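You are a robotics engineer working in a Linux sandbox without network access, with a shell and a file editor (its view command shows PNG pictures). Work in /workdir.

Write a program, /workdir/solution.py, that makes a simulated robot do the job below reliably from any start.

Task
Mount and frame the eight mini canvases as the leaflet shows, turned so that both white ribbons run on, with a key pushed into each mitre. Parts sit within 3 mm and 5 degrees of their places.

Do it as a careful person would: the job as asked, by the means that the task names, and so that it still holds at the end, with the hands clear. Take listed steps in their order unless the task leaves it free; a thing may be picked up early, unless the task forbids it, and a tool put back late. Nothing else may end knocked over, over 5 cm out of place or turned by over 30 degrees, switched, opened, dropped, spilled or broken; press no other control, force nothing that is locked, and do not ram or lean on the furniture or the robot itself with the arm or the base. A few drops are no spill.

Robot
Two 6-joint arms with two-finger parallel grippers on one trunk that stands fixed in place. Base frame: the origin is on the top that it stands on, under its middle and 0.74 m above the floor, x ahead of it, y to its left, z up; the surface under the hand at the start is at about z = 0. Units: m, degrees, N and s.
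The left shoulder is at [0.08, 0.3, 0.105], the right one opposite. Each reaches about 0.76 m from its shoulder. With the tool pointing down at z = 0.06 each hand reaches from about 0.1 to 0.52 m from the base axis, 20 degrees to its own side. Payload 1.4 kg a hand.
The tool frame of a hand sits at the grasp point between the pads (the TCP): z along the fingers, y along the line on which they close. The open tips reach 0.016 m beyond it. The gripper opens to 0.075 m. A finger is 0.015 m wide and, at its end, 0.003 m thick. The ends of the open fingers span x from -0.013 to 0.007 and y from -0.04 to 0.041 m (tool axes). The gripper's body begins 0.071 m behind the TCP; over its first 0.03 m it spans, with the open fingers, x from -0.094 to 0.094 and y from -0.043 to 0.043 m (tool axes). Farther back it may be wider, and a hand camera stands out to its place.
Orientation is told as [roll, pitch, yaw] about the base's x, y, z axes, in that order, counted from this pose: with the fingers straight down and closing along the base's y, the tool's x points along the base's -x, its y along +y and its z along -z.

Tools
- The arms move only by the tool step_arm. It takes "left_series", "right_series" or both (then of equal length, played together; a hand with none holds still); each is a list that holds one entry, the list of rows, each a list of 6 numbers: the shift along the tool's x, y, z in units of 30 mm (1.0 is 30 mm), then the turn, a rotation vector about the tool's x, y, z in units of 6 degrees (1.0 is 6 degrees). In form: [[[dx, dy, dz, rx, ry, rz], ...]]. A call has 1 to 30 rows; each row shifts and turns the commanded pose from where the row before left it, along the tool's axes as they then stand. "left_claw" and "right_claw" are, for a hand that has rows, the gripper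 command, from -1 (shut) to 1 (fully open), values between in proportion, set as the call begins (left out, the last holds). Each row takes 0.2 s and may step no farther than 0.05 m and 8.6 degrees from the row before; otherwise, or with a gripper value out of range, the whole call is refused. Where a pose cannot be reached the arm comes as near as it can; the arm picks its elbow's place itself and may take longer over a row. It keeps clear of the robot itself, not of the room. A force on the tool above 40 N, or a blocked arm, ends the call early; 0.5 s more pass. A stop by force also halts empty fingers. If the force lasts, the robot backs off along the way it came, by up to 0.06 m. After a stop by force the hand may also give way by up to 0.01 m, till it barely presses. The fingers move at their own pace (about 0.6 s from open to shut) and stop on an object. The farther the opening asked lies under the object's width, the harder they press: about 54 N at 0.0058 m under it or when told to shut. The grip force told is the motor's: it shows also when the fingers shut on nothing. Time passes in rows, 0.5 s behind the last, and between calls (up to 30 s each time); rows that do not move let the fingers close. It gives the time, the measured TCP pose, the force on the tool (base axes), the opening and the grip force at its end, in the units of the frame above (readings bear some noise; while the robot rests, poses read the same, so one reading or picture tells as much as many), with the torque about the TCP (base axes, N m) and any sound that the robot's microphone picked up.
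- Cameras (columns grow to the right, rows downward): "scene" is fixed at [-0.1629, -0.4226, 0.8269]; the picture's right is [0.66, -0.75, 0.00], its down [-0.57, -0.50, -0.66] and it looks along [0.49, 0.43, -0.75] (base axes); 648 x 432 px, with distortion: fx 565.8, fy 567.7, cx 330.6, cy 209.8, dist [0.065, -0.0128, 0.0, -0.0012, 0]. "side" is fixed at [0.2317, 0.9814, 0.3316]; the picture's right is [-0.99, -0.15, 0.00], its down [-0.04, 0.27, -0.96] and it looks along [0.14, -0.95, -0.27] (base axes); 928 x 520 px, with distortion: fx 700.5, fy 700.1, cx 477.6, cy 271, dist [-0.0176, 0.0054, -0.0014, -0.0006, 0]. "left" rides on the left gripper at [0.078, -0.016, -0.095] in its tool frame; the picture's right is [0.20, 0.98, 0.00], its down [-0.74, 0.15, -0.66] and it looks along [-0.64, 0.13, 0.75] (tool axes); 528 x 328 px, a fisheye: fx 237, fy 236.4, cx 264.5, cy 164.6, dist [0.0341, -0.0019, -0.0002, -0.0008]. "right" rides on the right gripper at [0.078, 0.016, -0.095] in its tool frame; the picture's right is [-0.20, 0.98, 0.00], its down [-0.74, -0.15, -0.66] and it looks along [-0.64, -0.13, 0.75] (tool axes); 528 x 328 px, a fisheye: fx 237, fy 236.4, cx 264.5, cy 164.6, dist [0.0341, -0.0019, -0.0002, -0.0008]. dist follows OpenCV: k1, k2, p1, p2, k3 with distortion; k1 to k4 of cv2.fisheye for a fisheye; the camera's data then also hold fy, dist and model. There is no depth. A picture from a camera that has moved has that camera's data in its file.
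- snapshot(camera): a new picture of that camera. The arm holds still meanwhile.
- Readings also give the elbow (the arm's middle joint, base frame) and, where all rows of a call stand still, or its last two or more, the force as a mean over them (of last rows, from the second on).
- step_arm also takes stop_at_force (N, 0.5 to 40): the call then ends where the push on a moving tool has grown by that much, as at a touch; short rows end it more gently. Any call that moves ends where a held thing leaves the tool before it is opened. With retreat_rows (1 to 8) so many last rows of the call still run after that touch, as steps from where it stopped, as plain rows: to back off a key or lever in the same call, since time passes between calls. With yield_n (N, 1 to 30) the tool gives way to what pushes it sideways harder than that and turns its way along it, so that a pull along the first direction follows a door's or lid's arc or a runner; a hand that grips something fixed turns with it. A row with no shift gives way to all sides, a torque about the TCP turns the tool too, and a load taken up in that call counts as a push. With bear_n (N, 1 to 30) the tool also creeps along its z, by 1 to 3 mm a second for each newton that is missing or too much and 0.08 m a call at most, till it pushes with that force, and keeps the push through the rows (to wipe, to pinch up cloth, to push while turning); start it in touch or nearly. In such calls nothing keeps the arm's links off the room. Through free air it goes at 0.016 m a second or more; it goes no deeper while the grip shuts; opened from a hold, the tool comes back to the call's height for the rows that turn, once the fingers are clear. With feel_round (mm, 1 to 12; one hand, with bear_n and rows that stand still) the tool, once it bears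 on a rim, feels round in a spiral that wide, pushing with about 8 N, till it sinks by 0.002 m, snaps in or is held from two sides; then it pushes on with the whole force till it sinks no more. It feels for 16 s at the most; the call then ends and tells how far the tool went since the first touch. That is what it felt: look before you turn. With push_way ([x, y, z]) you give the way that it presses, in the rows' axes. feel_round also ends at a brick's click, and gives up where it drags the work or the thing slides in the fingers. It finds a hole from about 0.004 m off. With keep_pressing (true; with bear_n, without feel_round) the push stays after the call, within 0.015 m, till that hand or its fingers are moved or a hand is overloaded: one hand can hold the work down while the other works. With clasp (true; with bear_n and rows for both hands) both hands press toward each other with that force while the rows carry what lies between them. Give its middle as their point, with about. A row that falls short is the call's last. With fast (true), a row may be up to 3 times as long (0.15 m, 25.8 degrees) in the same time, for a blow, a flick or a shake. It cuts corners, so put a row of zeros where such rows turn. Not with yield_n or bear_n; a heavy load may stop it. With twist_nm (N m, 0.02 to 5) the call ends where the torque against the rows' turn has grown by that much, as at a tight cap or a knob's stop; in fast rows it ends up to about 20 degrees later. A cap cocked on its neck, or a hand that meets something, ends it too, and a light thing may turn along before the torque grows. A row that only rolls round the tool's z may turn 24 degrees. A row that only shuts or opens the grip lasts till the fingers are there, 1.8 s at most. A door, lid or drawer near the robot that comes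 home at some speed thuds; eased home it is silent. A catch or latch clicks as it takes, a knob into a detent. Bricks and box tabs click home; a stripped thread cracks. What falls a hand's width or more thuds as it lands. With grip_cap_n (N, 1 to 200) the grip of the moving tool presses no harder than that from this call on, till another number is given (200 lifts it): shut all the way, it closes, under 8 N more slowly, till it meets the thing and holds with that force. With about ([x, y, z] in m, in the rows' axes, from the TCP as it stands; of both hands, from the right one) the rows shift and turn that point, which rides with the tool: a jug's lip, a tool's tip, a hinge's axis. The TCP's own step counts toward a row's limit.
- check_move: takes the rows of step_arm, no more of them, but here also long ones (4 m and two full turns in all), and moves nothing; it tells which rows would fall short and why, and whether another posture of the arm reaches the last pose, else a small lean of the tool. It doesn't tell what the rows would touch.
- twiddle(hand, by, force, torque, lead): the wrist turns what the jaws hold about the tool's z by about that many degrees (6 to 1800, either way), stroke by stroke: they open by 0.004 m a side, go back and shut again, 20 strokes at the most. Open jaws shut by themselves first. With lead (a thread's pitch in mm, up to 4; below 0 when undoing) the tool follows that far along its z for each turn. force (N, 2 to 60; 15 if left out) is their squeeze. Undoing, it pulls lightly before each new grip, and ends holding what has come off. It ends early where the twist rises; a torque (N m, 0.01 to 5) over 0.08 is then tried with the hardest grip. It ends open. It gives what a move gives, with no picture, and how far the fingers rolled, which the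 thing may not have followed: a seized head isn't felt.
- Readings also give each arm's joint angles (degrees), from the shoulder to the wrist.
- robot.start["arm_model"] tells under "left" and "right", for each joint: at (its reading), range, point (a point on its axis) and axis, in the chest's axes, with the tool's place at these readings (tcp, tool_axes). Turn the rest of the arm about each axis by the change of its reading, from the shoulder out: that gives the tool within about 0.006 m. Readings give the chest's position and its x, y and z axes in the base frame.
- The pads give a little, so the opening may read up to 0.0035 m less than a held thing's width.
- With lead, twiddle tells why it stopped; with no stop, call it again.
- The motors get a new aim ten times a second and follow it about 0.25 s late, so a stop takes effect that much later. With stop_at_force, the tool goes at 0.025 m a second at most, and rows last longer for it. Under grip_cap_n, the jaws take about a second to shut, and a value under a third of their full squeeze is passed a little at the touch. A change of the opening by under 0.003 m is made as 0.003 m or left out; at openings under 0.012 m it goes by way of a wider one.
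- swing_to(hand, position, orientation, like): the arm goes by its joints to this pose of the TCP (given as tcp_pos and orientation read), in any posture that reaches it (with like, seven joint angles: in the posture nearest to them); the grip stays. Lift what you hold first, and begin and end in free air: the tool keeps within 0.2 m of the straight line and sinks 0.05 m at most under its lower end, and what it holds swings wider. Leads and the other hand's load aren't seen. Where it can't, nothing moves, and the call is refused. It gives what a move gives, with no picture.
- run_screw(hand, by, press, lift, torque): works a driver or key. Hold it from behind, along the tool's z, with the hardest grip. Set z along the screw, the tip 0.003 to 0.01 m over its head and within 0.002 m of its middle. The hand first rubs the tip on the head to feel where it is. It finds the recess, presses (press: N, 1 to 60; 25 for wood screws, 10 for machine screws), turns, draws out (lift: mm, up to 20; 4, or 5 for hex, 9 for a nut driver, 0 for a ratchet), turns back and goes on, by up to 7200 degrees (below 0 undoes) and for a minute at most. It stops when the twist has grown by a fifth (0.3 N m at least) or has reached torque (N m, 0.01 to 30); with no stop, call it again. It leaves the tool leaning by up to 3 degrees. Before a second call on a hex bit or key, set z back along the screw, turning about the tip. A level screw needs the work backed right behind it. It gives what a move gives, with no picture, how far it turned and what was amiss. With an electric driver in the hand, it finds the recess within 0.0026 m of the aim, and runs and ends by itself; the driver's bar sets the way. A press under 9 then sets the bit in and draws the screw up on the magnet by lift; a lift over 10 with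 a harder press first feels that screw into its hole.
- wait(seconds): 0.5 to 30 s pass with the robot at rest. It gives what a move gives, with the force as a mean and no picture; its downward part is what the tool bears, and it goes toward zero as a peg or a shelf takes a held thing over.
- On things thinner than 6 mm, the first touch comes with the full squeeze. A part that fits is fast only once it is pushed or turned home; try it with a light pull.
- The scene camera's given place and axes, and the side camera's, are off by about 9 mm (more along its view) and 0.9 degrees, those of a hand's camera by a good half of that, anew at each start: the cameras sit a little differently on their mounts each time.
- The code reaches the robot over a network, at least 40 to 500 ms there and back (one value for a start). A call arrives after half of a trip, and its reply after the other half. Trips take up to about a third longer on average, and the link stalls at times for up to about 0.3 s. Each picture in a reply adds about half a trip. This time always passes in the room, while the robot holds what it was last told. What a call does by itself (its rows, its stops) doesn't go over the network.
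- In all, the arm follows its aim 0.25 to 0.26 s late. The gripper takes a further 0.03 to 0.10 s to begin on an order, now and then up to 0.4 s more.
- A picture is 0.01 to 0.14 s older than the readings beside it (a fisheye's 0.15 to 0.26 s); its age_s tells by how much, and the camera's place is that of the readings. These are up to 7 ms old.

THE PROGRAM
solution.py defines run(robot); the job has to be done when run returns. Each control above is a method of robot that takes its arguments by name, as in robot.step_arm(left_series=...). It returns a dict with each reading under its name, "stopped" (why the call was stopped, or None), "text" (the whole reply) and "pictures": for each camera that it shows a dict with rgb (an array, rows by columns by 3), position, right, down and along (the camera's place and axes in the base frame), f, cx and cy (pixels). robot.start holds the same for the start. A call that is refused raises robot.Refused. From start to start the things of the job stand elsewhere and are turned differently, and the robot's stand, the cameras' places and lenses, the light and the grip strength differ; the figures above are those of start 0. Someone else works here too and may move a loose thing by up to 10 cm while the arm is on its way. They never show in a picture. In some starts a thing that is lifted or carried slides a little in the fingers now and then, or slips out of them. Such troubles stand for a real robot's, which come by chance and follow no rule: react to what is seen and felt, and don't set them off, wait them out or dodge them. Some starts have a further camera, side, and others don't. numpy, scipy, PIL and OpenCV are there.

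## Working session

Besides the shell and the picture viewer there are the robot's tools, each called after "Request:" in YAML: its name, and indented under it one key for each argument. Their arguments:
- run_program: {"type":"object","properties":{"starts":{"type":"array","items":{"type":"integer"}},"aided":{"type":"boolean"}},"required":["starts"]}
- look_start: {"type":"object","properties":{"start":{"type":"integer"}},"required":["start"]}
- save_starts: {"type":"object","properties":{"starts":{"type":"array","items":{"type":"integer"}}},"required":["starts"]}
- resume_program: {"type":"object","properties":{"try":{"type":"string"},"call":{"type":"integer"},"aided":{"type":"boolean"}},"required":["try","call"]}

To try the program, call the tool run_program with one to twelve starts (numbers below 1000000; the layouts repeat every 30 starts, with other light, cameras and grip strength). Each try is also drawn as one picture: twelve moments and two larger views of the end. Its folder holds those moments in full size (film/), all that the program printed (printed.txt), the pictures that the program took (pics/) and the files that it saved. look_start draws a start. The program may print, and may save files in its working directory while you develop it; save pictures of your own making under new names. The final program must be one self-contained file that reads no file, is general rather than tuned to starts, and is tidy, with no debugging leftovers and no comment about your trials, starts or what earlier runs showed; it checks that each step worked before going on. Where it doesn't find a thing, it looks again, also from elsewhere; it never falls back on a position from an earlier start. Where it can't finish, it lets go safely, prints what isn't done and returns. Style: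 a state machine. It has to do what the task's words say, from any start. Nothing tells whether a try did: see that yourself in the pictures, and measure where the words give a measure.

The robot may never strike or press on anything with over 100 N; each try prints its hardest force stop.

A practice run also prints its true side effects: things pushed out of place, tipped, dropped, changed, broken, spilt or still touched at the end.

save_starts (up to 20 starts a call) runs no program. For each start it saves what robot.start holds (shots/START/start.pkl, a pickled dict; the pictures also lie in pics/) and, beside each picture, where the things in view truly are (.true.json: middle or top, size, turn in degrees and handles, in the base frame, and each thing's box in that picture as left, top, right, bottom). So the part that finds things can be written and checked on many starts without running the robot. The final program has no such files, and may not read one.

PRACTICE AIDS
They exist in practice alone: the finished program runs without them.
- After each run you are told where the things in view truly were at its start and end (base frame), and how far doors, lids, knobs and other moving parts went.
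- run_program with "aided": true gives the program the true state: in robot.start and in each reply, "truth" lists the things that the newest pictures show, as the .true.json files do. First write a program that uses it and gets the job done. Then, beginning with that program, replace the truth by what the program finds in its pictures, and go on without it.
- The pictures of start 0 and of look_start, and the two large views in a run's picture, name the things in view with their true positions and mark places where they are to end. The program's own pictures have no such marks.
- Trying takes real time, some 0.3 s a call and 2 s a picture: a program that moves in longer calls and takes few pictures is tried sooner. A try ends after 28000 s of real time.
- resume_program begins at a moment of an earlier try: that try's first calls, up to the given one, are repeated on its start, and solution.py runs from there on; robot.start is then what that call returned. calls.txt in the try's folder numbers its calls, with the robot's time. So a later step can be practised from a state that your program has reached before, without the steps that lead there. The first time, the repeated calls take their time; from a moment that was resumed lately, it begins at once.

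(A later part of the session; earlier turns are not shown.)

```bash
cd /workdir && cat src/j_views.py src/k_finder.py
```

```text
# --------------------------------------------------------------------------------------
# Looking the table over
# --------------------------------------------------------------------------------------

CELL = 0.005  # of maps of the table
COARSE = 3  # pixels to a ray, where a whole picture is foreseen
SURVEY_OPENING = 0.012
TIPPING_MARGIN = 10 * DEG


def grid(xs, ys, z=0.0):
    return np.stack([*np.meshgrid(xs, ys, indexing="ij"), np.full((len(xs), len(ys)), z)], -1)


def grown(mask, pixels):
    disc = cv2.getStructuringElement(cv2.MORPH_ELLIPSE, (2 * pixels + 1, 2 * pixels + 1))
    return cv2.dilate(mask.astype(np.uint8), disc) > 0


def balanced_hsv(rgb, table):
    """Hue, saturation and value of colours, in a light in which the table is white."""
    return cv2.cvtColor((rgb / table).astype(np.float32), cv2.COLOR_RGB2HSV)


def behind(eye, points, boxes, balls=np.zeros((0, 4))):
    """Which points are hidden from the eye by one of the boxes or balls."""
    lines, hidden = points - eye, np.zeros(len(points), bool)
    for T, half in boxes:
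        start, along = apply(inv(T), eye), lines @ T[:3, :3] + 1e-12
        a, b = (-start - half) / along, (half - start) / along
        hidden |= np.maximum(np.minimum(a, b).max(1), 0) < np.minimum(np.maximum(a, b).min(1), 1)
    centres = balls[:, :3] - eye
    ahead = unit(lines) @ centres.T
    return hidden | ((ahead > 0) & ((centres ** 2).sum(1) - ahead ** 2 < balls[:, 3] ** 2)).any(1)


class View:
    """A hand camera's picture and what it should show. The table is in sight where it is `clear`."""

    def __init__(self, scene, arm, picture):
        self.scene, self.arm, self.picture = scene, arm, picture
        picture.pose = arm.camera()
        pixels = picture.lattice(COARSE)
        self.rays = picture.rays(pixels.reshape(-1, 2))
        eye, rays = picture.pose[:3, 3], self.rays @ picture.pose[:3, :3].T
        points = eye + rays * (eye[2] / np.maximum(-rays[:, 2:], 1e-3))
        room, own = Room(scene, arm), arm_balls(arm, arm.q[None], np.zeros((0, 4)))[0]
        hidden = behind(eye, points, room.robot[::2] + room.robot[1:2], np.vstack([own[:8], room.other[0]]))
        hidden |= np.isfinite(look_along(picture.pose, self.rays, scene.hiding(arm)[:1])[0])
        hidden |= ~picture.inside(pixels.reshape(-1, 2)) | (np.linalg.norm(points - eye, axis=1) > 0.6)
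        self.past_robot = ~grown(self.enlarged(hidden), 2)
        if scene.board.pose is not None:
            hidden |= behind(eye, points, room.tall)
        self.clear = ~grown(self.enlarged(hidden), 2)
        self.renderings = {}
        soft = cv2.GaussianBlur(picture.rgb, (0, 0), 0.7)
        ground = soft[self.clear & self.enlarged(np.isinf(self.foreseen()[0]))]
        grey = ground[np.ptp(ground, axis=1) < 0.2 * ground.max(1)]
        self.hsv = balanced_hsv(soft, np.median(grey if len(grey) > 500 else soft.reshape(-1, 3), 0))

    def foreseen(self, but=None):
        """For each ray, the depth and the colour (hue, saturation, value) that the known things give."""
        depth, colours = np.full(len(self.rays), np.inf), np.zeros((len(self.rays), 3), np.float32)
        for body in self.scene.known():
            if body is not but:
                if body not in self.renderings:
                    self.renderings[body] = look_along(self.picture.pose, self.rays, [(body.shape, body.place())])
                nearer = self.renderings[body][0] < depth
                depth[nearer], colours[nearer] = (values[nearer] for values in self.renderings[body])
        return depth, balanced_hsv(colours[None], MATERIALS["table"][0])[0]

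    def enlarged(self, values):
        """From one value a ray to one a pixel."""
        width, height = self.picture.size
        values = values.reshape(-(-height // COARSE), -1, *values.shape[1:])
        return values.repeat(COARSE, 0).repeat(COARSE, 1)[:height, :width]

    def shows(self, points):
        return self.picture.lookup(self.picture.pixels(points), self.clear)

    def guess_board(self):
        """Where the table, as seen from above, looks most like the board, and how much so."""
        def tones(rgb):
            return np.sqrt(cv2.GaussianBlur(rgb, (0, 0), 0.8))

        plan = grid(*(np.arange(CELL / 2 - half, half, CELL) for half in (0.11, 0.175)))
        eye = shift(z=50)
        _, pattern = look_along(eye, unit(plan.reshape(-1, 3) - eye[:3, 3]), [(board_shape(), np.eye(4))])
        pattern, n = pattern.reshape(plan.shape), 110
        middle = self.picture.pose[:2, 3]
        points = grid(*(middle[:, None] + np.arange(-n, n + 1) * CELL), PLINTH_TOP)
        top, shown = self.picture.sample(self.picture.pixels(points)), self.shows(points)
        top[~shown] = np.median(self.picture.rgb[self.clear], 0)
        guesses = []
        for yaw in range(-88, 90, 4):
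            turned = cv2.warpAffine(top, cv2.getRotationMatrix2D((n, n), -yaw, 1), top.shape[:2],
                                    borderMode=cv2.BORDER_REPLICATE)
            scores = cv2.matchTemplate(tones(turned), tones(pattern), cv2.TM_CCOEFF_NORMED)
            best = np.unravel_index(scores.argmax(), scores.shape)
            offset = (best + (np.array(pattern.shape[:2]) - 1) / 2 - n) * CELL
            guesses.append((flat(*middle, yaw * DEG) @ shift(*offset), scores[best]))
        return max(guesses, key=lambda guess: guess[1])


def sharpness(eye, points):
    """How well things on the table show from the eye, from 0 to 1."""
    distance = np.linalg.norm(points - eye, axis=-1)
    return np.clip((0.52 - distance * np.sqrt(distance / eye[..., 2])) / 0.2, 0, 1)


class Survey:
    """Chooses the postures to look from. `wanted` tells how much each of the `spots` calls for a look."""

    def __init__(self, scene):
        self.scene = scene
        spots = grid(np.arange(-0.04, 0.8, 0.025), np.arange(-1, 1, 0.025)).reshape(-1, 3)
        reach = np.min([np.linalg.norm(spots - shoulder(arm.side), axis=1) for arm in scene.arms], 0)
        self.spots = spots[reach < 0.74]
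        self.wanted = np.zeros(len(self.spots))
        self.map = grid(np.arange(-0.05, 0.75, CELL), np.arange(-0.9, 0.9, CELL))
        self.bare = np.zeros(self.map.shape[:2], bool)
        self.leaflet_votes = np.zeros(len(LEAFLET_PLACES))
        self.outlooks = {arm: self.sample_outlooks(arm) for arm in scene.arms}

    def sample_outlooks(self, arm):
        """Random postures with the hand high and the camera looking down, and how well each shows each spot."""
        low, high = np.array([(-110, -35, 45, 40, 45, -112), (110, 50, 130, 85, 135, 112)]) * DEG
        q = np.random.default_rng(0).uniform(low, high, (8000, 6))
        balls, cameras = arm_balls(arm, q, hand_balls(FULL_OPENING, arm.side)), forward(q, arm.side) @ arm.mount
        good = ((balls[:, 8:, 2] - balls[:, 8:, 3]).min(1) > 0.08) & (cameras[:, 2, 2] < -0.68)
        q, cameras = q[good][:1200], cameras[good][:1200]
        lens = Picture(self.scene.robot.start["pictures"][arm.name])
        pixels = lens.lattice(1)
        depth, _ = look_along(arm.mount, lens.rays(pixels.reshape(-1, 2)), [(hand_shape(SURVEY_OPENING), np.eye(4))])
        clear = ~grown(np.isfinite(depth).reshape(pixels.shape[:2]) | ~lens.inside(pixels), 22)
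        return q, np.array([lens.lookup(lens.project(apply(inv(T), self.spots)), clear)
                            * sharpness(T[:3, 3], self.spots) for T in cameras], np.float32)

    def want(self, middle, radius, weight=1.0):
        """Calls for looks round a place."""
        wanted = weight * np.exp(-0.5 * (np.linalg.norm(self.spots[:, :2] - middle[:2], axis=1) / radius) ** 2)
        self.wanted = np.maximum(self.wanted, wanted * (box_distance(self.spots, bench_boxes(self.scene)) > 0))

    def move_on(self, arms):
        """Takes one of the arms to where its camera shows most of what is wanted, and returns it."""
        options = []
        for arm in arms:
            q, coverage = self.outlooks[arm]
            effort = abs(q - arm.q).max(1) + abs(self.scene.other(arm).q - PARKED).max()
            gains = coverage @ self.wanted / (1 + effort / (400 * DEG))
            gains *= Room(self.scene, arm, parked=True).gaps(q, FULL_OPENING) > 0.025
            options += [(gains[i], arm, i) for i in np.argsort(-gains)[:8]]
        for _, arm, i in sorted(options, key=lambda option: -option[0]):
            q, coverage = self.outlooks[arm]
            park(self.scene, self.scene.other(arm))
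            self.wanted *= 1 - 0.4 * coverage[i]
            coverage[i] = 0
            try:
                travel(self.scene, arm, q[i], SURVEY_OPENING)
                return arm
            except NoWay:
                continue
        raise NoWay

    def note(self, view):
        """Takes in what a view shows. Spots where something unexplained lies stay wanted."""
        picture, eye = view.picture, view.picture.pose[:3, 3]
        covered = view.enlarged(np.isfinite(view.foreseen()[0]))
        bare = (view.hsv[..., 1] < 0.13) & (abs(view.hsv[..., 2] - 1) < 0.55) & view.clear & ~covered
        settled = ~grown(~(bare | grown(covered, 4)), 2) & view.clear
        self.wanted *= 1 - 0.8 * picture.lookup(picture.pixels(self.spots), settled) * sharpness(eye, self.spots)
        self.bare |= picture.lookup(picture.pixels(self.map), bare) & (sharpness(eye, self.map) > 0.2)

    def note_leaflet(self, view):
        """Narrows down where the leaflet stands, by where its white margins could show against the table."""
        picture, plane = view.picture, self.scene.board.pose @ LEAFLET_PLANE
        for sign, place in itertools.product((1, -1), range(len(LEAFLET_PLACES))):
            edge = LEAFLET_PLACES[place] + sign * LEAFLET_HALF
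            points = grid(edge + sign * np.array([-7, -5, 5, 8, 12]) * MM, np.linspace(0.011, 0.07, 12))
            points = apply(plane, points[..., [2, 0, 1]])
            pixels = picture.pixels(points)
            if picture.lookup(pixels, view.past_robot).all() and np.linalg.norm(points[0, 0] - picture.pose[:3, 3]) < 0.42:
                tones = np.log(picture.sample(pixels).min(-1) + 5)
                steps = tones[:2].mean(0) - tones[2:].max(0)
                self.leaflet_votes[place] += np.clip((min(steps[:2].mean(), np.median(steps)) - 0.06) / 0.08, -0.5, 1)
        self.scene.leaflet_places = LEAFLET_PLACES[self.leaflet_votes > self.leaflet_votes.max() - 1.2]

    def free_spots(self, part):
        """Poses at which a part could be set down, and what speaks against each, such as ground not seen bare.

        A part that is not upright is tilted so far that it tips onto its next face.
        """
        chance, n = np.random.default_rng(0), 6000
        poses = from_vectors(chance.uniform((0.08, -0.6, 0), (0.58, 0.6, 0), (n, 3)),
                             chance.uniform(-np.pi, np.pi, (n, 1)) * (0, 0, 1))
        ground = grid(*(np.linspace(-half, half, int(half / 0.006) + 2) for half in np.add(part.size[:2], 0.018)))
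        ground = apply(poses, ground.reshape(-1, 3)) + (0, 0, 0.002)
        cells = np.clip((ground - self.map[0, 0])[..., :2] / CELL + 0.5, 0, np.array(self.bare.shape) - 1).astype(int)
        under = box_distance(ground.reshape(-1, 3), [part.box()]).reshape(n, -1) < 0.015
        clutter = 1 - (self.bare[cells[..., 0], cells[..., 1]] | under).mean(1)
        room = Room(self.scene, self.scene.arms[0], [part])
        free = [i for i in np.flatnonzero(clutter < 0.2)[:900]
                if box_distance(ground[i], room.low + room.tall + room.robot).min() > 0][:350]
        ways = (0,) if not part.roll else (0, 1, -1) if part.kind == "key" or part.roll == 2 else (0, part.roll - 2)
        tilt = np.arctan2(2 * part.size[1], part.size[2]) + TIPPING_MARGIN
        spots = np.concatenate([poses[free] @ turn(0, way * tilt) for way in ways])
        costs = np.concatenate([10 * clutter[free] + 6 * (part.roll > 0 and not way) for way in ways])
        return shift(z=SPOT_HEIGHT) @ resting(spots, skin(part.shape, 150)[0], []), costs
# --------------------------------------------------------------------------------------
# Finding parts by their colours and silhouettes
# --------------------------------------------------------------------------------------

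TINTS = {  # hue and its tolerance (degrees), least and most saturation, most brightness (the table's is 1)
    "purple": (267, 22, 0.22, 2, 9), "blue": (222, 18, 0.25, 2, 9), "teal": (182, 18, 0.25, 2, 9),
    "green": (112, 28, 0.22, 2, 9), "pink": (330, 18, 0.18, 2, 9), "red": (0, 11, 0.3, 2, 9),
    "orange": (22, 8, 0.4, 2, 9), "yellow": (53, 11, 0.3, 2, 9),
    "bar": (31.5, 7, 0.27, 0.68, 9), "key": (18, 12, 0.12, 0.52, 0.95),
}
FALLEN = spread(4, 6)  # the covariance of a part that may lie anyhow


def likeness(hsv, material, leeway=1.0):
    """How much colours are like a material's, from 0 to 1."""
    hue, tolerance, least, most, brightest = TINTS[material]
    tests = ((leeway * tolerance - abs(wrap(hsv[..., 0] - hue, 360))) / (0.6 * tolerance),
             (hsv[..., 1] - least) / 0.1, (leeway * most - hsv[..., 1]) / 0.1, (brightest - hsv[..., 2]) / 0.2)
    return np.clip(np.minimum.reduce(tests) + 0.5, 0, 1)


def resting(poses, points, boxes):
    """The poses, raised or lowered till the points rest on the table or on level boxes."""
    points = apply(poses, points)
    ground = np.zeros(points.shape[:2])
    for T, half in boxes:
        over = (abs((points - T[:3, 3]) @ T[:3, :2]) < half[:2]).all(-1)
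        ground = np.maximum(ground, over * (T[2, 3] + half[2]))
    poses[:, 2, 3] += (ground - points[..., 2]).max(1)
    return poses


class Finder:
    """Seeks one part in one view. `telling` marks the pixels where its colour would mean something."""

    def __init__(self, view, part):
        self.view, self.part, self.picture, self.scene = view, part, view.picture, view.scene
        self.depth, expected = view.foreseen(but=part)
        self.telling = view.clear & ~grown(view.enlarged(likeness(expected, part.material, 1.6) > 0.3), 3)
        self.like = likeness(view.hsv, part.material) * self.telling

    def cover(self, poses, count, margin=0.0):
        """For the silhouette at each pose: its area in the part's colour and its telling area, in pixels."""
        _, points, normals = skin(self.part.shape, count, margin)
        seen = inv(self.picture.pose) @ poses
        points, normals = apply(seen, points), normals @ seen[:, :3, :3].swapaxes(1, 2)
        areas = np.maximum(-(points * normals).sum(-1), 0) / (points ** 2).sum(-1) ** 1.5 * self.picture.focal.prod()
        pixels = self.picture.project(points)
        return [(areas * self.picture.lookup(pixels, image)).sum(1) for image in (self.like, self.telling)]

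    def overlap(self, T):
        """The shares of the silhouette, and of a rim round it, that have the part's colour."""
        (like, area), (wider_like, wider_area) = (np.ravel(self.cover(T[None], 3000, m)) for m in (0.0, 0.005))
        return like / (area + 10), (wider_like - like) / max(wider_area - area, 10)

    def patch(self, T, points):
        """The share of these points that tell anything, and the share of those that have the part's colour."""
        pixels = self.picture.pixels(apply(T, points.reshape(-1, 3)))
        telling, like = (self.picture.lookup(pixels, image) for image in (self.telling, self.like))
        return telling.mean(), like.sum() / max(telling.sum(), 1)

    def in_sight(self, T):
        """Whether enough of the part would show to tell what it is. Of a long bar one end will do."""
        points = skin(self.part.shape, 3000, 0.005)[1]
        ends = [self.patch(T, points[points[:, 0] * sign > 0.75 * self.part.size[0]])[0] > 0.55 for sign in (1, -1)]
        shown = self.patch(T, points)[0]
        return shown > 0.55 and all(ends) or self.part.kind == "long bar" and shown > 0.68 and any(ends)

    def ends_there(self, T, least):
        """Whether the part's colour is seen to stop at so many of its ends, and to go on at none."""
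        (x, y, height), stops = self.part.size, []
        for sign in (1, -1):
            patches = [self.patch(T, grid(sign * (x + np.linspace(0.002, 0.012, 5)), np.linspace(-y, y, 7), z))
                       for z in (0, height)]
            if any(shown > 0.5 for shown, _ in patches):
                stops.append(any(shown > 0.5 and like < 0.3 for shown, like in patches))
        return all(stops) and len(stops) >= least

    def is_gone(self):
        """Whether the part would show plainly where it is believed to be, and does not."""
        T, eye = self.part.pose, self.picture.pose[:3, 3]
        points = apply(T, skin(self.part.shape, 150)[1])
        pixels, distances = self.picture.pixels(points), np.linalg.norm(points - eye, axis=1)
        unhidden = self.picture.lookup(pixels, self.view.enlarged(self.depth)) > distances - 0.01
        plain = unhidden & self.picture.lookup(pixels, self.telling) & (distances < 0.3)
        return plain.mean() > 0.6 and self.overlap(T)[0] < 0.2

    def agrees(self):
        """Whether the colours fit the believed pose."""
        inside, rim = self.overlap(self.part.pose)
        return inside > 0.2 and rim < 0.3 * inside and not (self.part.colour and self.ribbon_turn(self.part.pose))

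    def blobs(self):
        """For each patch of the part's colour that could be it, the rays (base frame) through its pixels."""
        mask = cv2.morphologyEx((self.like > 0.5).astype(np.uint8), cv2.MORPH_CLOSE,
                                np.ones((9, 9) if self.part.colour else (1, 1), np.uint8))
        count, labels, stats, _ = cv2.connectedComponentsWithStats(mask)
        eye = self.picture.pose[:3, 3]
        for label in sorted(range(1, count), key=lambda i: -stats[i, cv2.CC_STAT_AREA])[:12]:
            rays = self.picture.rays(np.argwhere(labels == label)[:, ::-1]) @ self.picture.pose[:3, :3].T
            distances = eye[2] / np.maximum(-rays[:, 2], 0.1)
            size = (distances ** 2).sum() / self.picture.focal.prod() / (4 * self.part.size[0] * self.part.size[1])
            if len(rays) > 45 and 0.25 < size < 7 and np.median(distances) < 0.45:
                yield rays

    def best_pose(self, rays, fallen):
        """The pose whose silhouette best covers a patch, found by random trials that narrow down."""
        chance, eye, (half, _, height) = np.random.default_rng(0), self.picture.pose[:3, 3], self.part.size
        count, n, centre = 160 if half > 0.05 else 90, 900 if fallen else 350, shift(z=height / 2)
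        rays = rays[chance.integers(len(rays), size=(2, n))]
        ends = eye + rays * ((height / 2 + fallen * chance.uniform(0, 0.035, n) - eye[2]) / rays[..., 2])[..., None]
        along = ends[1] - ends[0]
        poses = from_vectors(ends.mean(0), np.arctan2(along[:, 1:2], along[:, :1]) * (0, 0, 1))
        poses = poses @ from_vectors(chance.normal(size=(n, 1)) * (0.25 * half, 0, 0), np.zeros((n, 3)))
        boxes = [box for box in Room(self.scene, self.view.arm, [self.part]).low
                 if fallen and box_distance(ends[0, :40], [box]).min() < half + 0.02]
        support = np.vstack(skin(self.part.shape, 150)[:2]) - centre[:3, 3]
        steps = np.array([0.12 * half + 0.002, 0.004, 0.004, fallen * (0.12 if half > 0.05 else 0.3), fallen * 0.005 / half, 0.005 / half])
        for scale in (1.0, 0.7, 0.5, 0.3, 0.2, 0.1):
            poses = resting(poses, support, boxes)
            like, area = self.cover(poses @ inv(centre), count)
            faults = (area - 2 * like) / (like.max() + 1) + 4 * poses[:, 2, 3] + (poses[:, 2, 2] < np.cos(48 * DEG))
            best = poses[np.argsort(faults)[:10]]
            trials = chance.normal(size=(n // 2, 6)) * steps * scale
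            trials[:, 5] += np.pi * (chance.random(n // 2) < 0.2)
            poses = np.vstack([best, best[chance.integers(10, size=n // 2)] @ from_vectors(trials[:, :3], trials[:, 3:])])
        return best[0] @ inv(centre)

    def ribbon_turn(self, T):
        """By how much a canvas's pose has to be turned to have its ribbon where it shows; None if that is unclear."""
        steps = np.linspace(-21, 21, 22)
        spots = grid(steps, steps, CANVAS_HEIGHT / MM)
        middle = np.polyval(np.polyfit((-25, 0, 25), RIBBONS[self.part.colour], 2), spots[..., 0])
        ribbon, scores = np.exp(-0.5 * ((spots[..., 1] - middle) / 3.5) ** 2), []
        for quarter in range(4):
            pixels = self.picture.pixels(apply(T @ turn(2, quarter * np.pi / 2), spots * MM))
            shown = self.picture.lookup(pixels, self.view.clear)
            if shown.mean() < 0.6:
                return None
            scores.append(np.corrcoef(ribbon[shown], -self.picture.lookup(pixels, self.view.hsv)[shown][:, 1])[0, 1])
        second, best = np.sort(scores)[-2:]
        return np.argmax(scores) * np.pi / 2 if best > 0.5 and best > second + 0.15 else None

    def slot_votes(self):
        """How plainly a bar's ends show the slots in the face that is believed to have them; below 0 in the other."""
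        slot = flat(BAR_MITRE[self.part.kind], 0, 135 * DEG) @ shift(y=SLOT_INSET)
        spots = np.vstack([apply(slot, grid(np.linspace(4, 9.5, 4), np.linspace(-3, 3, 4)).reshape(-1, 3) * MM),
                           grid(slot[0, 3] - np.linspace(20, 30, 4) * MM, np.linspace(-8, 8, 4) * MM).reshape(-1, 3)])
        T, eye, votes = self.part.pose @ self.part.upright_axes, self.picture.pose[:3, 3], 0
        for end, face in itertools.product((1, -1), repeat=2):
            points = apply(T, spots * (end, 1, 1) + (0, 0, BAR_HEIGHT * (face > 0)))
            pixels, distance = self.picture.pixels(points), np.linalg.norm(eye - points[0])
            shown = self.picture.lookup(pixels, self.view.clear & self.view.enlarged(self.depth > distance - 0.005))
            if shown.all() and distance < 0.33 and face * unit(eye - points[0]) @ T[:3, 2] > 0.62:
                inside, beside = self.picture.sample(pixels.reshape(2, -1, 2))
                wood = np.median(beside, 0)
                contrast = np.percentile(np.linalg.norm(inside - wood, axis=1), 75) / np.linalg.norm(wood)
                votes += face * np.clip((contrast - 0.24) / 0.1, -1, 1)
        return votes

    def fitted(self, T, covariance):
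        """The pose that the picture's edges give near T, and the share of the outline that they confirm."""
        self.part.assume(T, covariance)
        _, fit = self.scene.match(self.view.arm, self.picture, [self.part])
        self.part.pose = None
        return fit.pose(), fit.shares[0]

    def is_convincing(self, T, share, level, in_sight):
        inside, rim = self.overlap(T)
        ends = in_sight * (1 if self.part.kind == "long bar" else 2)
        if self.part.material == "bar" and not (inside > (0.88 if level else 0.75) and self.ends_there(T, ends)):
            return False
        if self.part.material == "bar" and not level and share > 0.68:
            return True
        if level and box_distance(apply(T, [(0, 0, 0.005)]), Room(self.scene, self.view.arm).low)[0] < 0:
            return False
        return inside > 0.55 and rim < (0.2 if self.part.kind == "key" else 0.35) and share > (0.7 if level else 0.55)

    def candidates(self, fallen):
        """A fallen bar may lie among others, so that only its edges tell where it ends."""
        is_bar = self.part.material == "bar"
        for rays in self.blobs():
            T, covariance = self.best_pose(rays, fallen), FALLEN
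            (inside, rim), in_sight, level = self.overlap(T), self.in_sight(T), lies_flat(T)
            if inside < 0.55 or rim > 0.6 or not (in_sight or fallen and is_bar):
                continue
            if level:
                T, covariance = flat(*T[:2, 3], yaw_of(T)), lying(3, 0.3 / self.part.size[0] ** 0.7)
            guesses = [T @ flat(slide, 0, flip) for flip in (0, np.pi)[:1 + is_bar]
                       for slide in ((0,) if in_sight else np.arange(-0.036, 0.04, 0.012))]
            T, share = max((self.fitted(guess, covariance) for guess in guesses), key=lambda fit: fit[1])
            angle = self.ribbon_turn(T) if self.part.colour else 0
            if angle is not None and self.is_convincing(T, share, level, in_sight):
                yield T @ turn(2, angle), covariance, share

    def find(self, fallen=False):
        """Tells whether the view shows the part; if so, the belief takes it in. A fallen one may lie anyhow."""
        part, found = self.part, []
        part.pose = None
        for roll in {"bar": (0, 1, 3), "key": (0, 1)}.get(part.material, (0,)) if fallen else (0,):
            part.lay(roll)
            for tilted in {False, fallen}:
                found += [(share + 0.05 * lies_flat(T), roll, T, covariance)
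                          for T, covariance, share in self.candidates(tilted)]
        if found:
            _, roll, T, covariance = max(found, key=lambda candidate: candidate[0])
            part.lay(roll)
            part.assume(T, covariance)
            self.scene.observe(self.view.arm, self.picture, [part], least=0.4)
        return bool(found)
```

```bash
cd /workdir && cat src/h_planner.py; cat dev/harness.py; cat dev/xcommon.py
```

```text
# --------------------------------------------------------------------------------------
# Planning: clearances, ways through the air, grips
# --------------------------------------------------------------------------------------

PARKED = np.array([0, -30, 100, 70, 90, 0]) * DEG
PINCH = np.array([-0.001, 0, 0.011])  # the middle of the pads' ends, in the tool's axes
TIP_HEIGHT = {"canvas": 0.005, "long bar": 0.007, "short bar": 0.007, "key": 0.0105}
ROLLING_DEPTH = 0.009  # how far down the pads reach on a part that has to be rolled
PICK_GAP, NARROW_GAP, RELEASE_GAP = 0.016, 0.008, 0.006  # how much wider than the part the fingers stand
PICK_HOVER, PLACE_HOVER = 0.05, 0.04
SPOT_HEIGHT = 0.003  # over the table, of the poses at which a part is planned to be set down
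AIR_GAP, TIGHT_GAP = 0.012, 0.0012

ARM_BALLS = {  # link: balls (x, y, z, radius) with some room to spare
    1: np.array([(0, 0, z, 0.05) for z in (0.06, 0.12, 0.18, 0.264)]),
    2: np.array([(-0.06, 0, z, 0.045) for z in (0.04, 0.11, 0.18, 0.245)]),
    3: np.array([(0, 0, 0.04, 0.045), (-0.05, 0, 0.074, 0.042), (-0.09, 0, 0.074, 0.042)]),
}
UPPER_ARM_GIRTH = (0, 0.066, 0.17), (0.037, 0.025, 0.025)  # its radius along its length, toward the hand


@functools.cache
def hand_balls(opening, side):
    balls = [(x, y, -0.085, 0.032) for x in (-0.066, -0.043, -0.02) for y in (-0.035, 0.035)]
    balls += [(-0.044, 0, -0.13, 0.042), (-0.044, 0, -0.166, 0.042),
              (0.083, -0.017 * side, -0.101, 0.022), (0.035, -0.01 * side, -0.118, 0.018)]
    for z in (0.0148, 0.011, 0.006, -0.002, -0.011, -0.025, -0.043, -0.064):
        front, back, inner, outer = (np.interp(-z, -FINGER[:, 0], FINGER[:, i]) for i in range(1, 5))
        radius = (outer - inner) / 2
        balls += [(x, sign * (opening / 2 + inner + radius), z, radius)
                  for x in np.linspace(front - radius, (back if z > -0.06 else -0.094) + radius, 3) for sign in (1, -1)]
    return np.array(balls)


def load_balls(part, in_hand):
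    """Points round a part that is held at this pose in the tool's axes."""
    x, y, height = part.size
    points = list(itertools.product(np.linspace(-x, x, 2 + int(x / 0.012)), (-y, y), (0, height)))
    return np.c_[apply(in_hand, points), np.zeros(len(points))]


def placed_balls(frames, hand):
    """The balls (postures, n, 4) of an arm whose hand is covered by the balls `hand`; these come last."""
    placed = []
    for link, balls in [*ARM_BALLS.items(), (6, hand)]:
        centres = apply(frames[link], balls[:, :3])
        placed.append(np.concatenate([centres, np.broadcast_to(balls[:, 3:], (len(centres), len(balls), 1))], -1))
    return np.concatenate(placed, 1)


def arm_balls(arm, q, hand):
    return placed_balls([arm.foot() @ T for T in links(q + arm.bend(q), arm.side)[:6]] + [arm.tool(q)], hand)


def ball_gaps(a, b):
    return (np.linalg.norm(a[:, :, None, :3] - b[:, None, :, :3], axis=-1) - a[:, :, None, 3] - b[:, None, :, 3]
            ).min((1, 2))


def standing(x, y, half_x, half_y, height):
    return shift(x, y, height / 2), (half_x, half_y, height / 2)


def bench_boxes(scene):
    """What stands round the board: the walls, the leaflet and the neighbouring kit's leaflet.

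    While the board's place is unknown, all beyond the space between the arms counts as taken.
    """
    if scene.board.pose is None:
        return [standing(0.99, 0, 0.5, 2, 0.12), standing(1.05, 0, 0.5, 2, 2),
                standing(0, -0.91, 2, 0.5, 2), standing(0, 0.91, 2, 0.5, 2)]
    boxes = [standing(0.925, 0, 0.5, 2, 2), standing(0, -1.11, 2, 0.5, 2)]
    for low, high in (scene.leaflet_places[[0, -1]] + (-LEAFLET_HALF, LEAFLET_HALF), (0.41, 1.0)):
        y, half = (low + high) / 2, (high - low) / 2 + 0.003
        boxes += [(LEAFLET_PLANE @ shift(0.018, y, LEAFLET_LENGTH / 2), (0.02, half, LEAFLET_LENGTH / 2)),
                  standing(0.37, y, 0.06, half, 0.12), standing(0.33, y, 0.1, half, 0.005)]
    return [(scene.board.pose @ T, half) for T, half in boxes]


def board_boxes(board):
    """The board, and the trays of the neighbouring kit."""
    boxes = [standing(0, 0, *JIG_HALF, BOARD_TOP), standing(-0.042, 0.424, 0.058, 0.076, 0.013),
             standing(-0.041, 0.428, 0.049, 0.07, 0.032), standing(0.081, 0.423, 0.029, 0.075, 0.009),
             standing(0.085, 0.425, 0.022, 0.068, 0.026), standing(0.055, 0.63, 0.15, 0.095, 0.065)]
    boxes += [standing(x, y, 0.017, 0.017, BLOCK_TOP) for x, y in BLOCKS]
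    boxes += [standing(x, y, 0.004, 0.004, DOWEL_TOP) for x, y in DOWELS]
    return [(board @ T, half) for T, half in boxes]


def robot_boxes():
    """The leaning mast with its foot, and the arms' feet. The controller takes their plates for taller than they are."""
    boxes = [(shift(0.028) @ turn(1, -21 * DEG), (0.018, 0.016, 1)), standing(0, 0, 0.043, 0.043, 0.05)]
    return boxes + [standing(*shoulder(side)[:2], *size) for side in (1, -1)
                    for size in ((0.033, 0.033, 0.13), (0.024, 0.095, 0.049))]


class Room:
    """What an arm has to keep clear of. With `parked`, the other arm is taken to be out of the way."""

    def __init__(self, scene, arm, without=(), parked=False):
        self.arm, other = arm, scene.other(arm)
        self.table = 0.0 if arm.load else 0.002  # a part may sit deeper in the fingers than was meant
        self.robot, self.tall = robot_boxes(), bench_boxes(scene)
        self.low = [standing(*shoulder(side)[:2], 0.038, 0.1, 0.004) for side in (1, -1)]
        self.low += [part.box() for part in scene.parts if part.pose is not None and not part.holder
                     and part not in without]
        if scene.board.pose is not None:
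            self.low += board_boxes(scene.board.pose)
        body = hand_balls(FULL_OPENING, other.side)
        self.other = arm_balls(other, (PARKED if parked else other.q)[None], np.vstack([body[:10], body[10::7]]))

    def gaps(self, q, opening, load=None):
        """The least clearance at each of the postures q.

        The table, whose height is sure, may come nearer than other things; the robot itself has to stay farther off.
        """
        hand = hand_balls(round(opening, 3), self.arm.side)
        hand = hand if load is None else np.vstack([hand, load])
        balls = arm_balls(self.arm, q, hand)
        centres, radii = balls[..., :3].reshape(-1, 3), balls[..., 3].ravel()
        gaps = np.minimum(box_distance(centres, self.tall) - radii, 6 * (centres[:, 2] - radii - self.table))
        low = centres[:, 2] - radii < 0.08
        if low.any():
            gaps[low] = np.minimum(gaps[low], box_distance(centres[low], self.low) - radii[low])
        return np.minimum.reduce([gaps.reshape(len(q), -1).min(1), ball_gaps(balls, self.other) - 0.01,
                                  self.own_gaps(q, hand) / 3])

    def own_gaps(self, q, hand):
        """How far the forearm and the hand are from where the controller, going by its readings, would stop them."""
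        frames = links(q, self.arm.side)
        balls = placed_balls(frames, hand)[:, 4:]
        local = (balls[..., :3] - frames[1][:, None, :3, 3]) @ frames[1][:, :3, :3]
        along = np.clip(local[..., 2], 0, 0.17)
        upper_arm = np.linalg.norm(local - along[..., None] * (0, 0, 1), axis=-1) - np.interp(along, *UPPER_ARM_GIRTH)
        body = box_distance(balls[..., :3].reshape(-1, 3), self.robot).reshape(len(q), -1)
        return (np.minimum(upper_arm - 0.009, body - 0.016) - balls[..., 3]).min(1)

    def is_free(self, path, opening, load):
        """Whether a way through joint waypoints is clear and keeps above the things on the table."""
        steps = [np.linspace(a, b, int(abs((b - a) * (1, 1, 1, 0.6, 0.5, 0.4)).max() / (2.5 * DEG)) + 2)
                 for a, b in itertools.pairwise(path)]
        q = np.vstack(steps)
        hand = hand_balls(round(opening, 3), self.arm.side)
        balls = arm_balls(self.arm, q, hand if load is None else np.vstack([hand, load]))
        heights = (balls[..., 2] - balls[..., 3]).min(1)
        if heights.min() < min(0.045, heights[0], heights[-1]) - 0.002:
            return False
        least = min(AIR_GAP, self.gaps(q[[0, -1]], opening, load).min() - 0.001)
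        return all(self.gaps(q[first::3], opening, load).min() >= least for first in range(min(3, len(q))))

    def way(self, start, goal, opening, load=None):
        """Joint waypoints from start to goal, or None."""
        def raised(q, angle):
            return q - np.array([0, 1, 0, -0.6, 0, 0]) * angle * DEG

        def length(path):
            return np.linalg.norm(np.diff(path, axis=0) * (1, 1, 0.8, 0.5, 0.5, 0.4), axis=1).sum()

        chance, middle = np.random.default_rng(0), (start + goal) / 2
        paths = [[], *([raised(middle, a)] for a in (5, 12)), *([raised(start, a), raised(goal, a)] for a in (6, 14))]
        for _ in range(150):
            ends = [q + chance.random() * (PARKED - q) * (0, 1, 1, 1, 1, 0) for q in (start, goal)]
            ends = np.array(ends) + chance.normal(size=(2, 6)) * np.array([12, 6, 8, 8, 5, 20]) * DEG
            paths.append(list(ends) if chance.random() < 0.6 else [ends.mean(0)])
        paths = [np.array([start, *np.clip(np.reshape(vias, (-1, 6)), JOINT_LOW + 3 * DEG, JOINT_HIGH - 3 * DEG), goal])
                 for vias in paths]
        return next((path[1:] for path in sorted(paths, key=length) if self.is_free(path, opening, load)), None)


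def strain(q):
    """How awkward postures are: infinite beyond the arm's limits, small in the middle of them."""
    margin = np.minimum(q - JOINT_LOW, JOINT_HIGH - q).min(-1)
    bend = q[..., 2] - np.arctan2(FOREARM_DROP, FOREARM)
    cost = (np.maximum(0, 1 - margin / (12 * DEG)) ** 2 + 3 * np.maximum(0, 1 - bend / (55 * DEG)) ** 2
            + 0.5 * ((q[..., 4] - np.pi / 2) / (45 * DEG)) ** 2 + 0.1 * (q[..., 1] / (60 * DEG)) ** 2)
    return np.where((margin > 2.5 * DEG) & (bend > 10 * DEG), cost, np.inf)


@functools.cache
def grips(kind, height, rolled, awkward):
    """Tool poses in a part's axes, and what speaks against each.

    Skew and leaning ones only serve to fetch a part. `awkward` adds those for parts that are hard to get at.
    """
    yaws = {"canvas": [a + b for a in (0, 90, 180, 270) for b in (0, -12, 12, -24, 24)],
            "key": range(0, 360, 15)}.get(kind, (0, 180))
    offsets = {"canvas": {0: 0, 0.016: 1.0}, "key": {0: 0},
               "long bar": {0.025: 0, 0.045: 0.3, 0: 0.5, 0.065: 0.8, -0.025: 1.0, -0.05: 1.5, 0.105: 4, -0.09: 4},
               "short bar": {0: 0, 0.02: 0.3, -0.02: 0.2, 0.045: 2}}[kind]
    stances = {(0, height - ROLLING_DEPTH if rolled else TIP_HEIGHT[kind]): 0}  # the lean and the tips' height
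    if awkward:
        offsets |= {"canvas": {0.021: 1.6}, "key": {0.005: 0.7, -0.005: 0.7}}.get(kind, {})
        leans = (0, 8, -8) if kind == "canvas" else (0, 11, -11, 22, -22)
        stances |= {(lean, 0.5 * height): 0.5 + 0.08 * abs(lean) for lean in leans} | {(0, height - 0.004): 2.0}
    pitches = (0, -10, -20, -32, -42, 10, 20, 28, 36, 43, 48) + awkward * (-5, -15, -26, -37, 51)
    tips = np.array([(FINGER[0, i], 0, FINGER_TIP) for i in (1, 2)])
    poses, costs = [], []
    for yaw, pitch, offset, (lean, tip) in itertools.product(yaws, pitches, offsets, stances):
        tilted = DOWN @ turn(1, -pitch * DEG)
        x, z = apply(tilted, PINCH)[0], apply(tilted, tips)[:, 2].min()
        skew = abs(wrap(yaw, 90))
        if skew < 20 or not offset:
            poses.append(turn(2, yaw * DEG) @ shift(-x - offset, 0, tip) @ turn(0, lean * DEG) @ shift(z=-z) @ tilted)
            costs.append(offsets[offset] + stances[lean, tip] + (pitch / 30) ** 2
                         + (skew > 0) * (0.6 + 0.02 * min(skew, 24)))
    return np.array(poses), np.array(costs)


def grip_width(part, grip):
    return abs(grip[..., :3, 1]) @ (np.array(part.size) * (2, 2, 1))


def is_square(part, grip):
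    """Whether the pads lie on the faces by which the part is put on."""
    faces = {"canvas": [0, 1], "key": [0]}.get(part.kind, [1])
    return abs(grip[..., faces, 1]).max(-1) > np.cos(5 * DEG)


def pick_poses(tool):
    """From the hover down to the grip, along the fingers."""
    return tool[..., None, :, :] @ np.array([shift(z=-PICK_HOVER * share) for share in (1, 0.3, 0)])


def place_poses(tool):
    """From the hover straight down to the place."""
    return np.array([shift(z=PLACE_HOVER * share) for share in (1, 0.3, 0)]) @ tool[..., None, :, :]


def lies_flat(T):
    """Whether a part at this pose lies on the table itself."""
    return tilt_of(T) < 8 * DEG and T[2, 3] < 0.004


# An arm takes a part with a grip (a tool pose in the part's axes) and puts it at a goal. That is
# one of the part's seats or, with `seat` None, a free spot on the table.
Carry = collections.namedtuple("Carry", "cost arm grip goal seat")


class Planner:
    """Finds the easiest way to bring a part to one of the seats."""

    def __init__(self, scene, part, seats, awkward=False):
        self.part, self.seats = part, seats
        self.rooms = {arm: Room(scene, arm, [part], parked=True) for arm in scene.arms}
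        self.goals = np.array([scene.board.pose @ seat @ shift(z=0.004 * (part.kind == "key")) for seat in seats])
        self.grips, costs = grips(part.kind, part.size[2], part.roll > 0, awkward)
        self.grip_costs = costs + 0.3 * part.setbacks * np.random.default_rng(part.setbacks).random(len(costs))

    def costs(self, arm, poses, grips, taking, thorough=True):
        """How hard it is to take or put the part at each pose with each grip; `thorough` minds what is in the way."""
        q = arm.joints((pick_poses if taking else place_poses)(poses[:, None] @ grips))
        costs = strain(q).max(-1) * (0.5 if taking else 1)
        openings = grip_width(self.part, grips).round(3) + (NARROW_GAP if taking else RELEASE_GAP)
        for opening in np.unique(openings) if thorough else ():
            able = np.isfinite(costs) & (openings == opening)
            if able.any():
                gaps = self.rooms[arm].gaps(q[able].reshape(-1, 6), opening).reshape(able.sum(), -1).min(1)
                costs[able] += np.where(gaps > TIGHT_GAP, taking * np.maximum(0, 1 - gaps / 0.007), np.inf)
        return costs

    def holds(self, usable):
        """The ways to have the part in a hand: an arm, the easiest of the usable grips, and their costs."""
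        part, holds = self.part, []
        if part.holder:
            return [(part.holder, inv(part.pose)[None], np.zeros(1))] * bool(usable(inv(part.pose)))
        chosen = usable(self.grips)
        for arm in self.rooms:
            costs = self.grip_costs[chosen] + self.costs(arm, part.pose[None], self.grips[chosen], True)[0]
            easiest = np.argsort(costs)[:min(120, np.isfinite(costs).sum())]
            holds.append((arm, self.grips[chosen][easiest], costs[easiest]))
        return [hold for hold in holds if len(hold[1])]

    def best(self, holds, goals, thorough):
        """The easiest carry to one of the goals, with that goal's index in place of a seat."""
        carries = [Carry(np.inf, None, None, None, 0)]
        for arm, poses, costs in holds:
            totals = costs + self.costs(arm, goals, poses, False, thorough)
            goal, grip = np.unravel_index(totals.argmin(), totals.shape)
            carries.append(Carry(totals[goal, grip], arm, poses[grip], goals[goal], goal))
        return min(carries, key=lambda carry: carry.cost)

    def direct(self):
        holds = [] if self.part.roll else self.holds(lambda poses: is_square(self.part, poses))
        carry = self.best(holds, self.goals, False)
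        return carry._replace(seat=self.seats[carry.seat])

    def by_way_of(self, spots, clutter):
        """The easiest carry to one of the spots, counting what it takes to go on from there."""
        holds = self.holds(lambda poses: np.ones(poses.shape[:-2], bool))
        grips, costs = (values[is_square(self.part, self.grips)] for values in (self.grips, self.grip_costs))
        seating = {arm: costs + self.costs(arm, self.goals, grips, False).min(0) for arm in self.rooms}

        def total(index, thorough):
            there = np.min([(costs + self.costs(arm, spots[index], poses, False, thorough)).min(1)
                            for arm, poses, costs in holds], 0)
            onward = 8 + 10 * np.linalg.norm(spots[index, :2, 3] - (0.25, 0), axis=1)
            for arm in () if self.part.roll else self.rooms:
                taking = self.costs(arm, shift(z=-SPOT_HEIGHT) @ spots[index], grips, True, thorough)
                onward = np.minimum(onward, (seating[arm] + taking).min(1))
            return 0.8 + 0.4 * there + onward + clutter[index]

        bounds, cost, best = total(slice(None), False) if holds and len(spots) else [], np.inf, 0
        for tried, i in enumerate(np.argsort(bounds)[:150]):
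            if bounds[i] < cost and (tried < 30 or cost > bounds[i] + 3):
                cost, best = min((cost, best), (total([i], True)[0], i))
        return self.best(holds if cost < np.inf else [], spots[best:best + 1], True)._replace(cost=cost, seat=None)
import pickle as _pk, time as _tm, traceback as _tb
class _Rec:
    def __init__(s, robot):
        s.robot, s.start, s.Refused, s.n, s.t = robot, robot.start, robot.Refused, 0, 0
        s.f = open('rec.pkl', 'wb') if getattr(robot, 'replay', 0) is not True else None
        s.put(('start', {}, robot.start))
    def put(s, e):
        if s.f is None: return
        name, kw, r = e
        if isinstance(r, dict) and r.get('pictures'):
            r = dict(r, pictures={k: dict(p, rgb=cv2.imencode('.png', np.ascontiguousarray(p['rgb']))[1].tobytes()) for k, p in r['pictures'].items()})
        _pk.dump((name, kw, r), s.f); s.f.flush()
    def __getattr__(s, name):
        def call(**kw):
            s.n += 1
            try: r = getattr(s.robot, name)(**kw)
            except s.Refused as e:
                s.put((name, kw, str(e))); LOG('REFUSED', name, str(e)[:200]); raise
            s.put((name, kw, r)); s.t = r.get('time_s', s.t)
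            for k in r:
                if 'leant' in k: LOG('ALARM', k)
            return r
        return call
_R = None; _out = None
def LOG(*a):
    global _out
    line = '[%d %.0fs] ' % (_R.n, _R.t) + ' '.join(str(x) for x in a)
    if getattr(_R.robot, 'replay', 0) is True: print(line); return
    _out = _out or open('out.txt', 'w')
    _out.write(line + '\n'); _out.flush()
def MMD(v): return np.array2string(np.asarray(v) * np.repeat([1e3, 1 / DEG], 3), precision=2, suppress_small=True, floatmode='fixed', separator=' ')
def run(robot):
    global _R
    _R = _Rec(robot)
    try: _main(_R)
    except Exception:
        LOG(_tb.format_exc()); print(_tb.format_exc()[-300:])
def setup(robot):
    s,by,things=TABLE[tuple(robot.start['pictures']['scene']['position'])]
    sc=Scene(robot)
    for a in sc.arms: LOG('mount',sc.find_mount(a,Picture(robot.start['pictures'][a.name])))
    sc.board.assume(flat(.27 if s==23 else .32,by,0),lying(10,1)); used=set()
    for nm,x,y,yaw in things:
        p=next((p for p in sc.parts if p.name==nm and p not in used),None)
        if p: used.add(p); p.assume(flat(x,y,yaw*DEG),lying(2,1.5))
    for a in sc.arms: a.resume(); park(sc,a)
    for a in sc.arms:
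        d=sc.board.pose[:2,3]-shoulder(a.side)[:2]; h=np.arctan2(d[1],d[0])
        if np.linalg.norm(d)>.62: continue
        for r,dh,roll,z in((np.linalg.norm(d)-.06,0,0,.13),(np.linalg.norm(d)-.02,0,50*a.side,.11)):
            T=flat(*(shoulder(a.side)[:2]+np.clip(r,.24,.44)*np.array([np.cos(h),np.sin(h)])),h+roll*DEG,z)@DOWN
            try: travel(sc,a,a.joints(T)); LOG('calib',a.name,len(look(sc,a)))
            except Interrupted as e: LOG('calib',e)
        park(sc,a)
    return s,sc
def take(sc,part,c):
    arm=c.arm; w=GRIP_WIDTH[part.kind]
    park(sc,sc.other(arm))
    travel(sc,arm,arm.joints(pick_poses(part.place()@c.grip)[0]),w+PICK_GAP)
    sc.belief.loosen(part,lying(1,1))
    LOG('hover',part.name,part in look(sc,arm,part),MMD(to_vector(inv(pick_poses(part.place()@c.grip)[0])@arm.tool())))
    P=pick_poses(part.place()@c.grip)
    arm.follow(np.vstack([arm.line(P[1]),arm.line(P[3],P[1])]),.4)
    LOG('down',part in look(sc,arm,part),MMD(to_vector(inv(part.place()@c.grip)@arm.tool())))
    arm.set_fingers(0)
    LOG('shut',arm.opening,arm.grip_force)
    attach(arm,part); h0=part.pose
    arm.glide(shift(z=.05)@arm.tool() if not np.isnan(arm.line(shift(z=.05)@arm.tool())).any() else pick_poses(arm.tool())[0],.5)
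    LOG('lifted',part in look(sc,arm,part),MMD(to_vector(part.pose@inv(h0))))
def seatpose(sc,part,seat):
    T=sc.board.pose@seat
    if part.kind!='key': return T
    B=[b for b in sc.parts[8:12] if b.seat is not None and box_distance(T[None,:3,3],[b.box()])[0]<.01]
    return T@from_vector(np.mean([to_vector(inv(T)@b.pose@inv(b.seat)@seat) for b in B],0))
def err(sc,part,seat): return to_vector(inv(seatpose(sc,part,seat))@part.place())
TOUCH={'canvas':.0083,'short bar':.016,'long bar':.016,'key':.020}
def aim(sc,part,seat,touch,off=(0,0),tol=.35*MM,n=9,hover=.0045):
    arm=part.holder; tgt=lambda: seatpose(sc,part,seat)@shift(*off,touch)
    arm.follow(np.vstack([arm.line(tgt()@shift(z=.016)@inv(part.pose)),above(arm,tgt(),hover)]),.25)
    arm.resume()
    for i in range(n):
        sc.belief.loosen(part,in_hand(part.pose,spread(.05,.05)))
        seen=look(sc,arm,part); e,rates,th=landing(arm,tgt())
        h=(inv(tgt())@part.place())[2,3]
        LOG('     aim',i,part in seen,len(seen),'h %.1f'%(h*1e3),MMD(e),'miss %.2f'%(miss(part,e)*1e3))
        if miss(part,e)<tol or i==n-1: break
        d=best_nudge(part,e,rates); q0=arm.q
        if h<.002: d[1]=-.3*DEG
        amp=arm.nudge(d)
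        LOG('       N',(d/DEG).round(3).tolist(),amp.round(3).tolist(),((arm.q-q0)/DEG).round(3).tolist())
    return e,th,h,i
def insert(sc,part,seat,touch,off=(0,0),depth=None,**kw):
    arm=part.holder
    e,th,h,i=aim(sc,part,seat,touch,off,**kw)
    dip(arm,th*(h+(depth or .0045))/h if h>.001 else 1*DEG)
    z0=err(sc,part,seat)[2]
    sc.belief.loosen(part,in_hand(part.pose,spread((.3,.1,.3),(.2,.5,.2))))
    look(sc,arm,part); E=err(sc,part,seat)
    LOG('  dipped',part.name,'n',i,'land',(e[:2]*1e3+np.array(off)*1e3).round(2),'yaw %.2f'%(e[5]/DEG),'sunk %.1f/%.1f'%((touch-z0)*1e3,(touch-E[2])*1e3),MMD(E),arm.force)
    return touch-E[2]>.0018
def press(sc,part,seat,z):
    arm=part.holder
    arm.glide(seatpose(sc,part,seat)@shift(z=z)@inv(part.pose),.15,free=False)
    sc.belief.loosen(part,in_hand(part.pose,spread((.3,.1,.3),(.2,.5,.2))))
    look(sc,arm,part); LOG('  pressed',MMD(err(sc,part,seat)),arm.force)
def release(sc,part,seat):
    arm=part.holder
    arm.set_fingers(GRIP_WIDTH[part.kind]+RELEASE_GAP); detach(arm,spread(.5,.5))
    arm.glide(shift(z=.04)@arm.tool(),.3)
    LOG('left',part.name,part in look(sc,arm,part),MMD(err(sc,part,seat))); part.seat=seat
def choose(sc,parts,S):
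    best=None
    for p in parts:
        if p.pose is None or p.seat is not None: continue
        SS=S(p); c=next(plan_carries(sc,p,[p.pose],[sc.board.pose@x@shift(z=.004*(p.kind=="key")) for x in SS]),None)
        if c and (best is None or c[0].cost<best[0].cost): best=(c[0],p,SS[c[2]])
    if best: LOG('CHOSE',best[1].name,best[0].arm.name,round(best[0].cost,2))
    return best
def over(sc,p,seat):
    arm=p.holder
    travel(sc,arm,arm.joints(sc.board.pose@seat@shift(z=.04)@inv(p.pose)))
    LOG('over',len(look(sc,arm,p)),MMD(err(sc,p,seat)),(arm.q/DEG).round())
```

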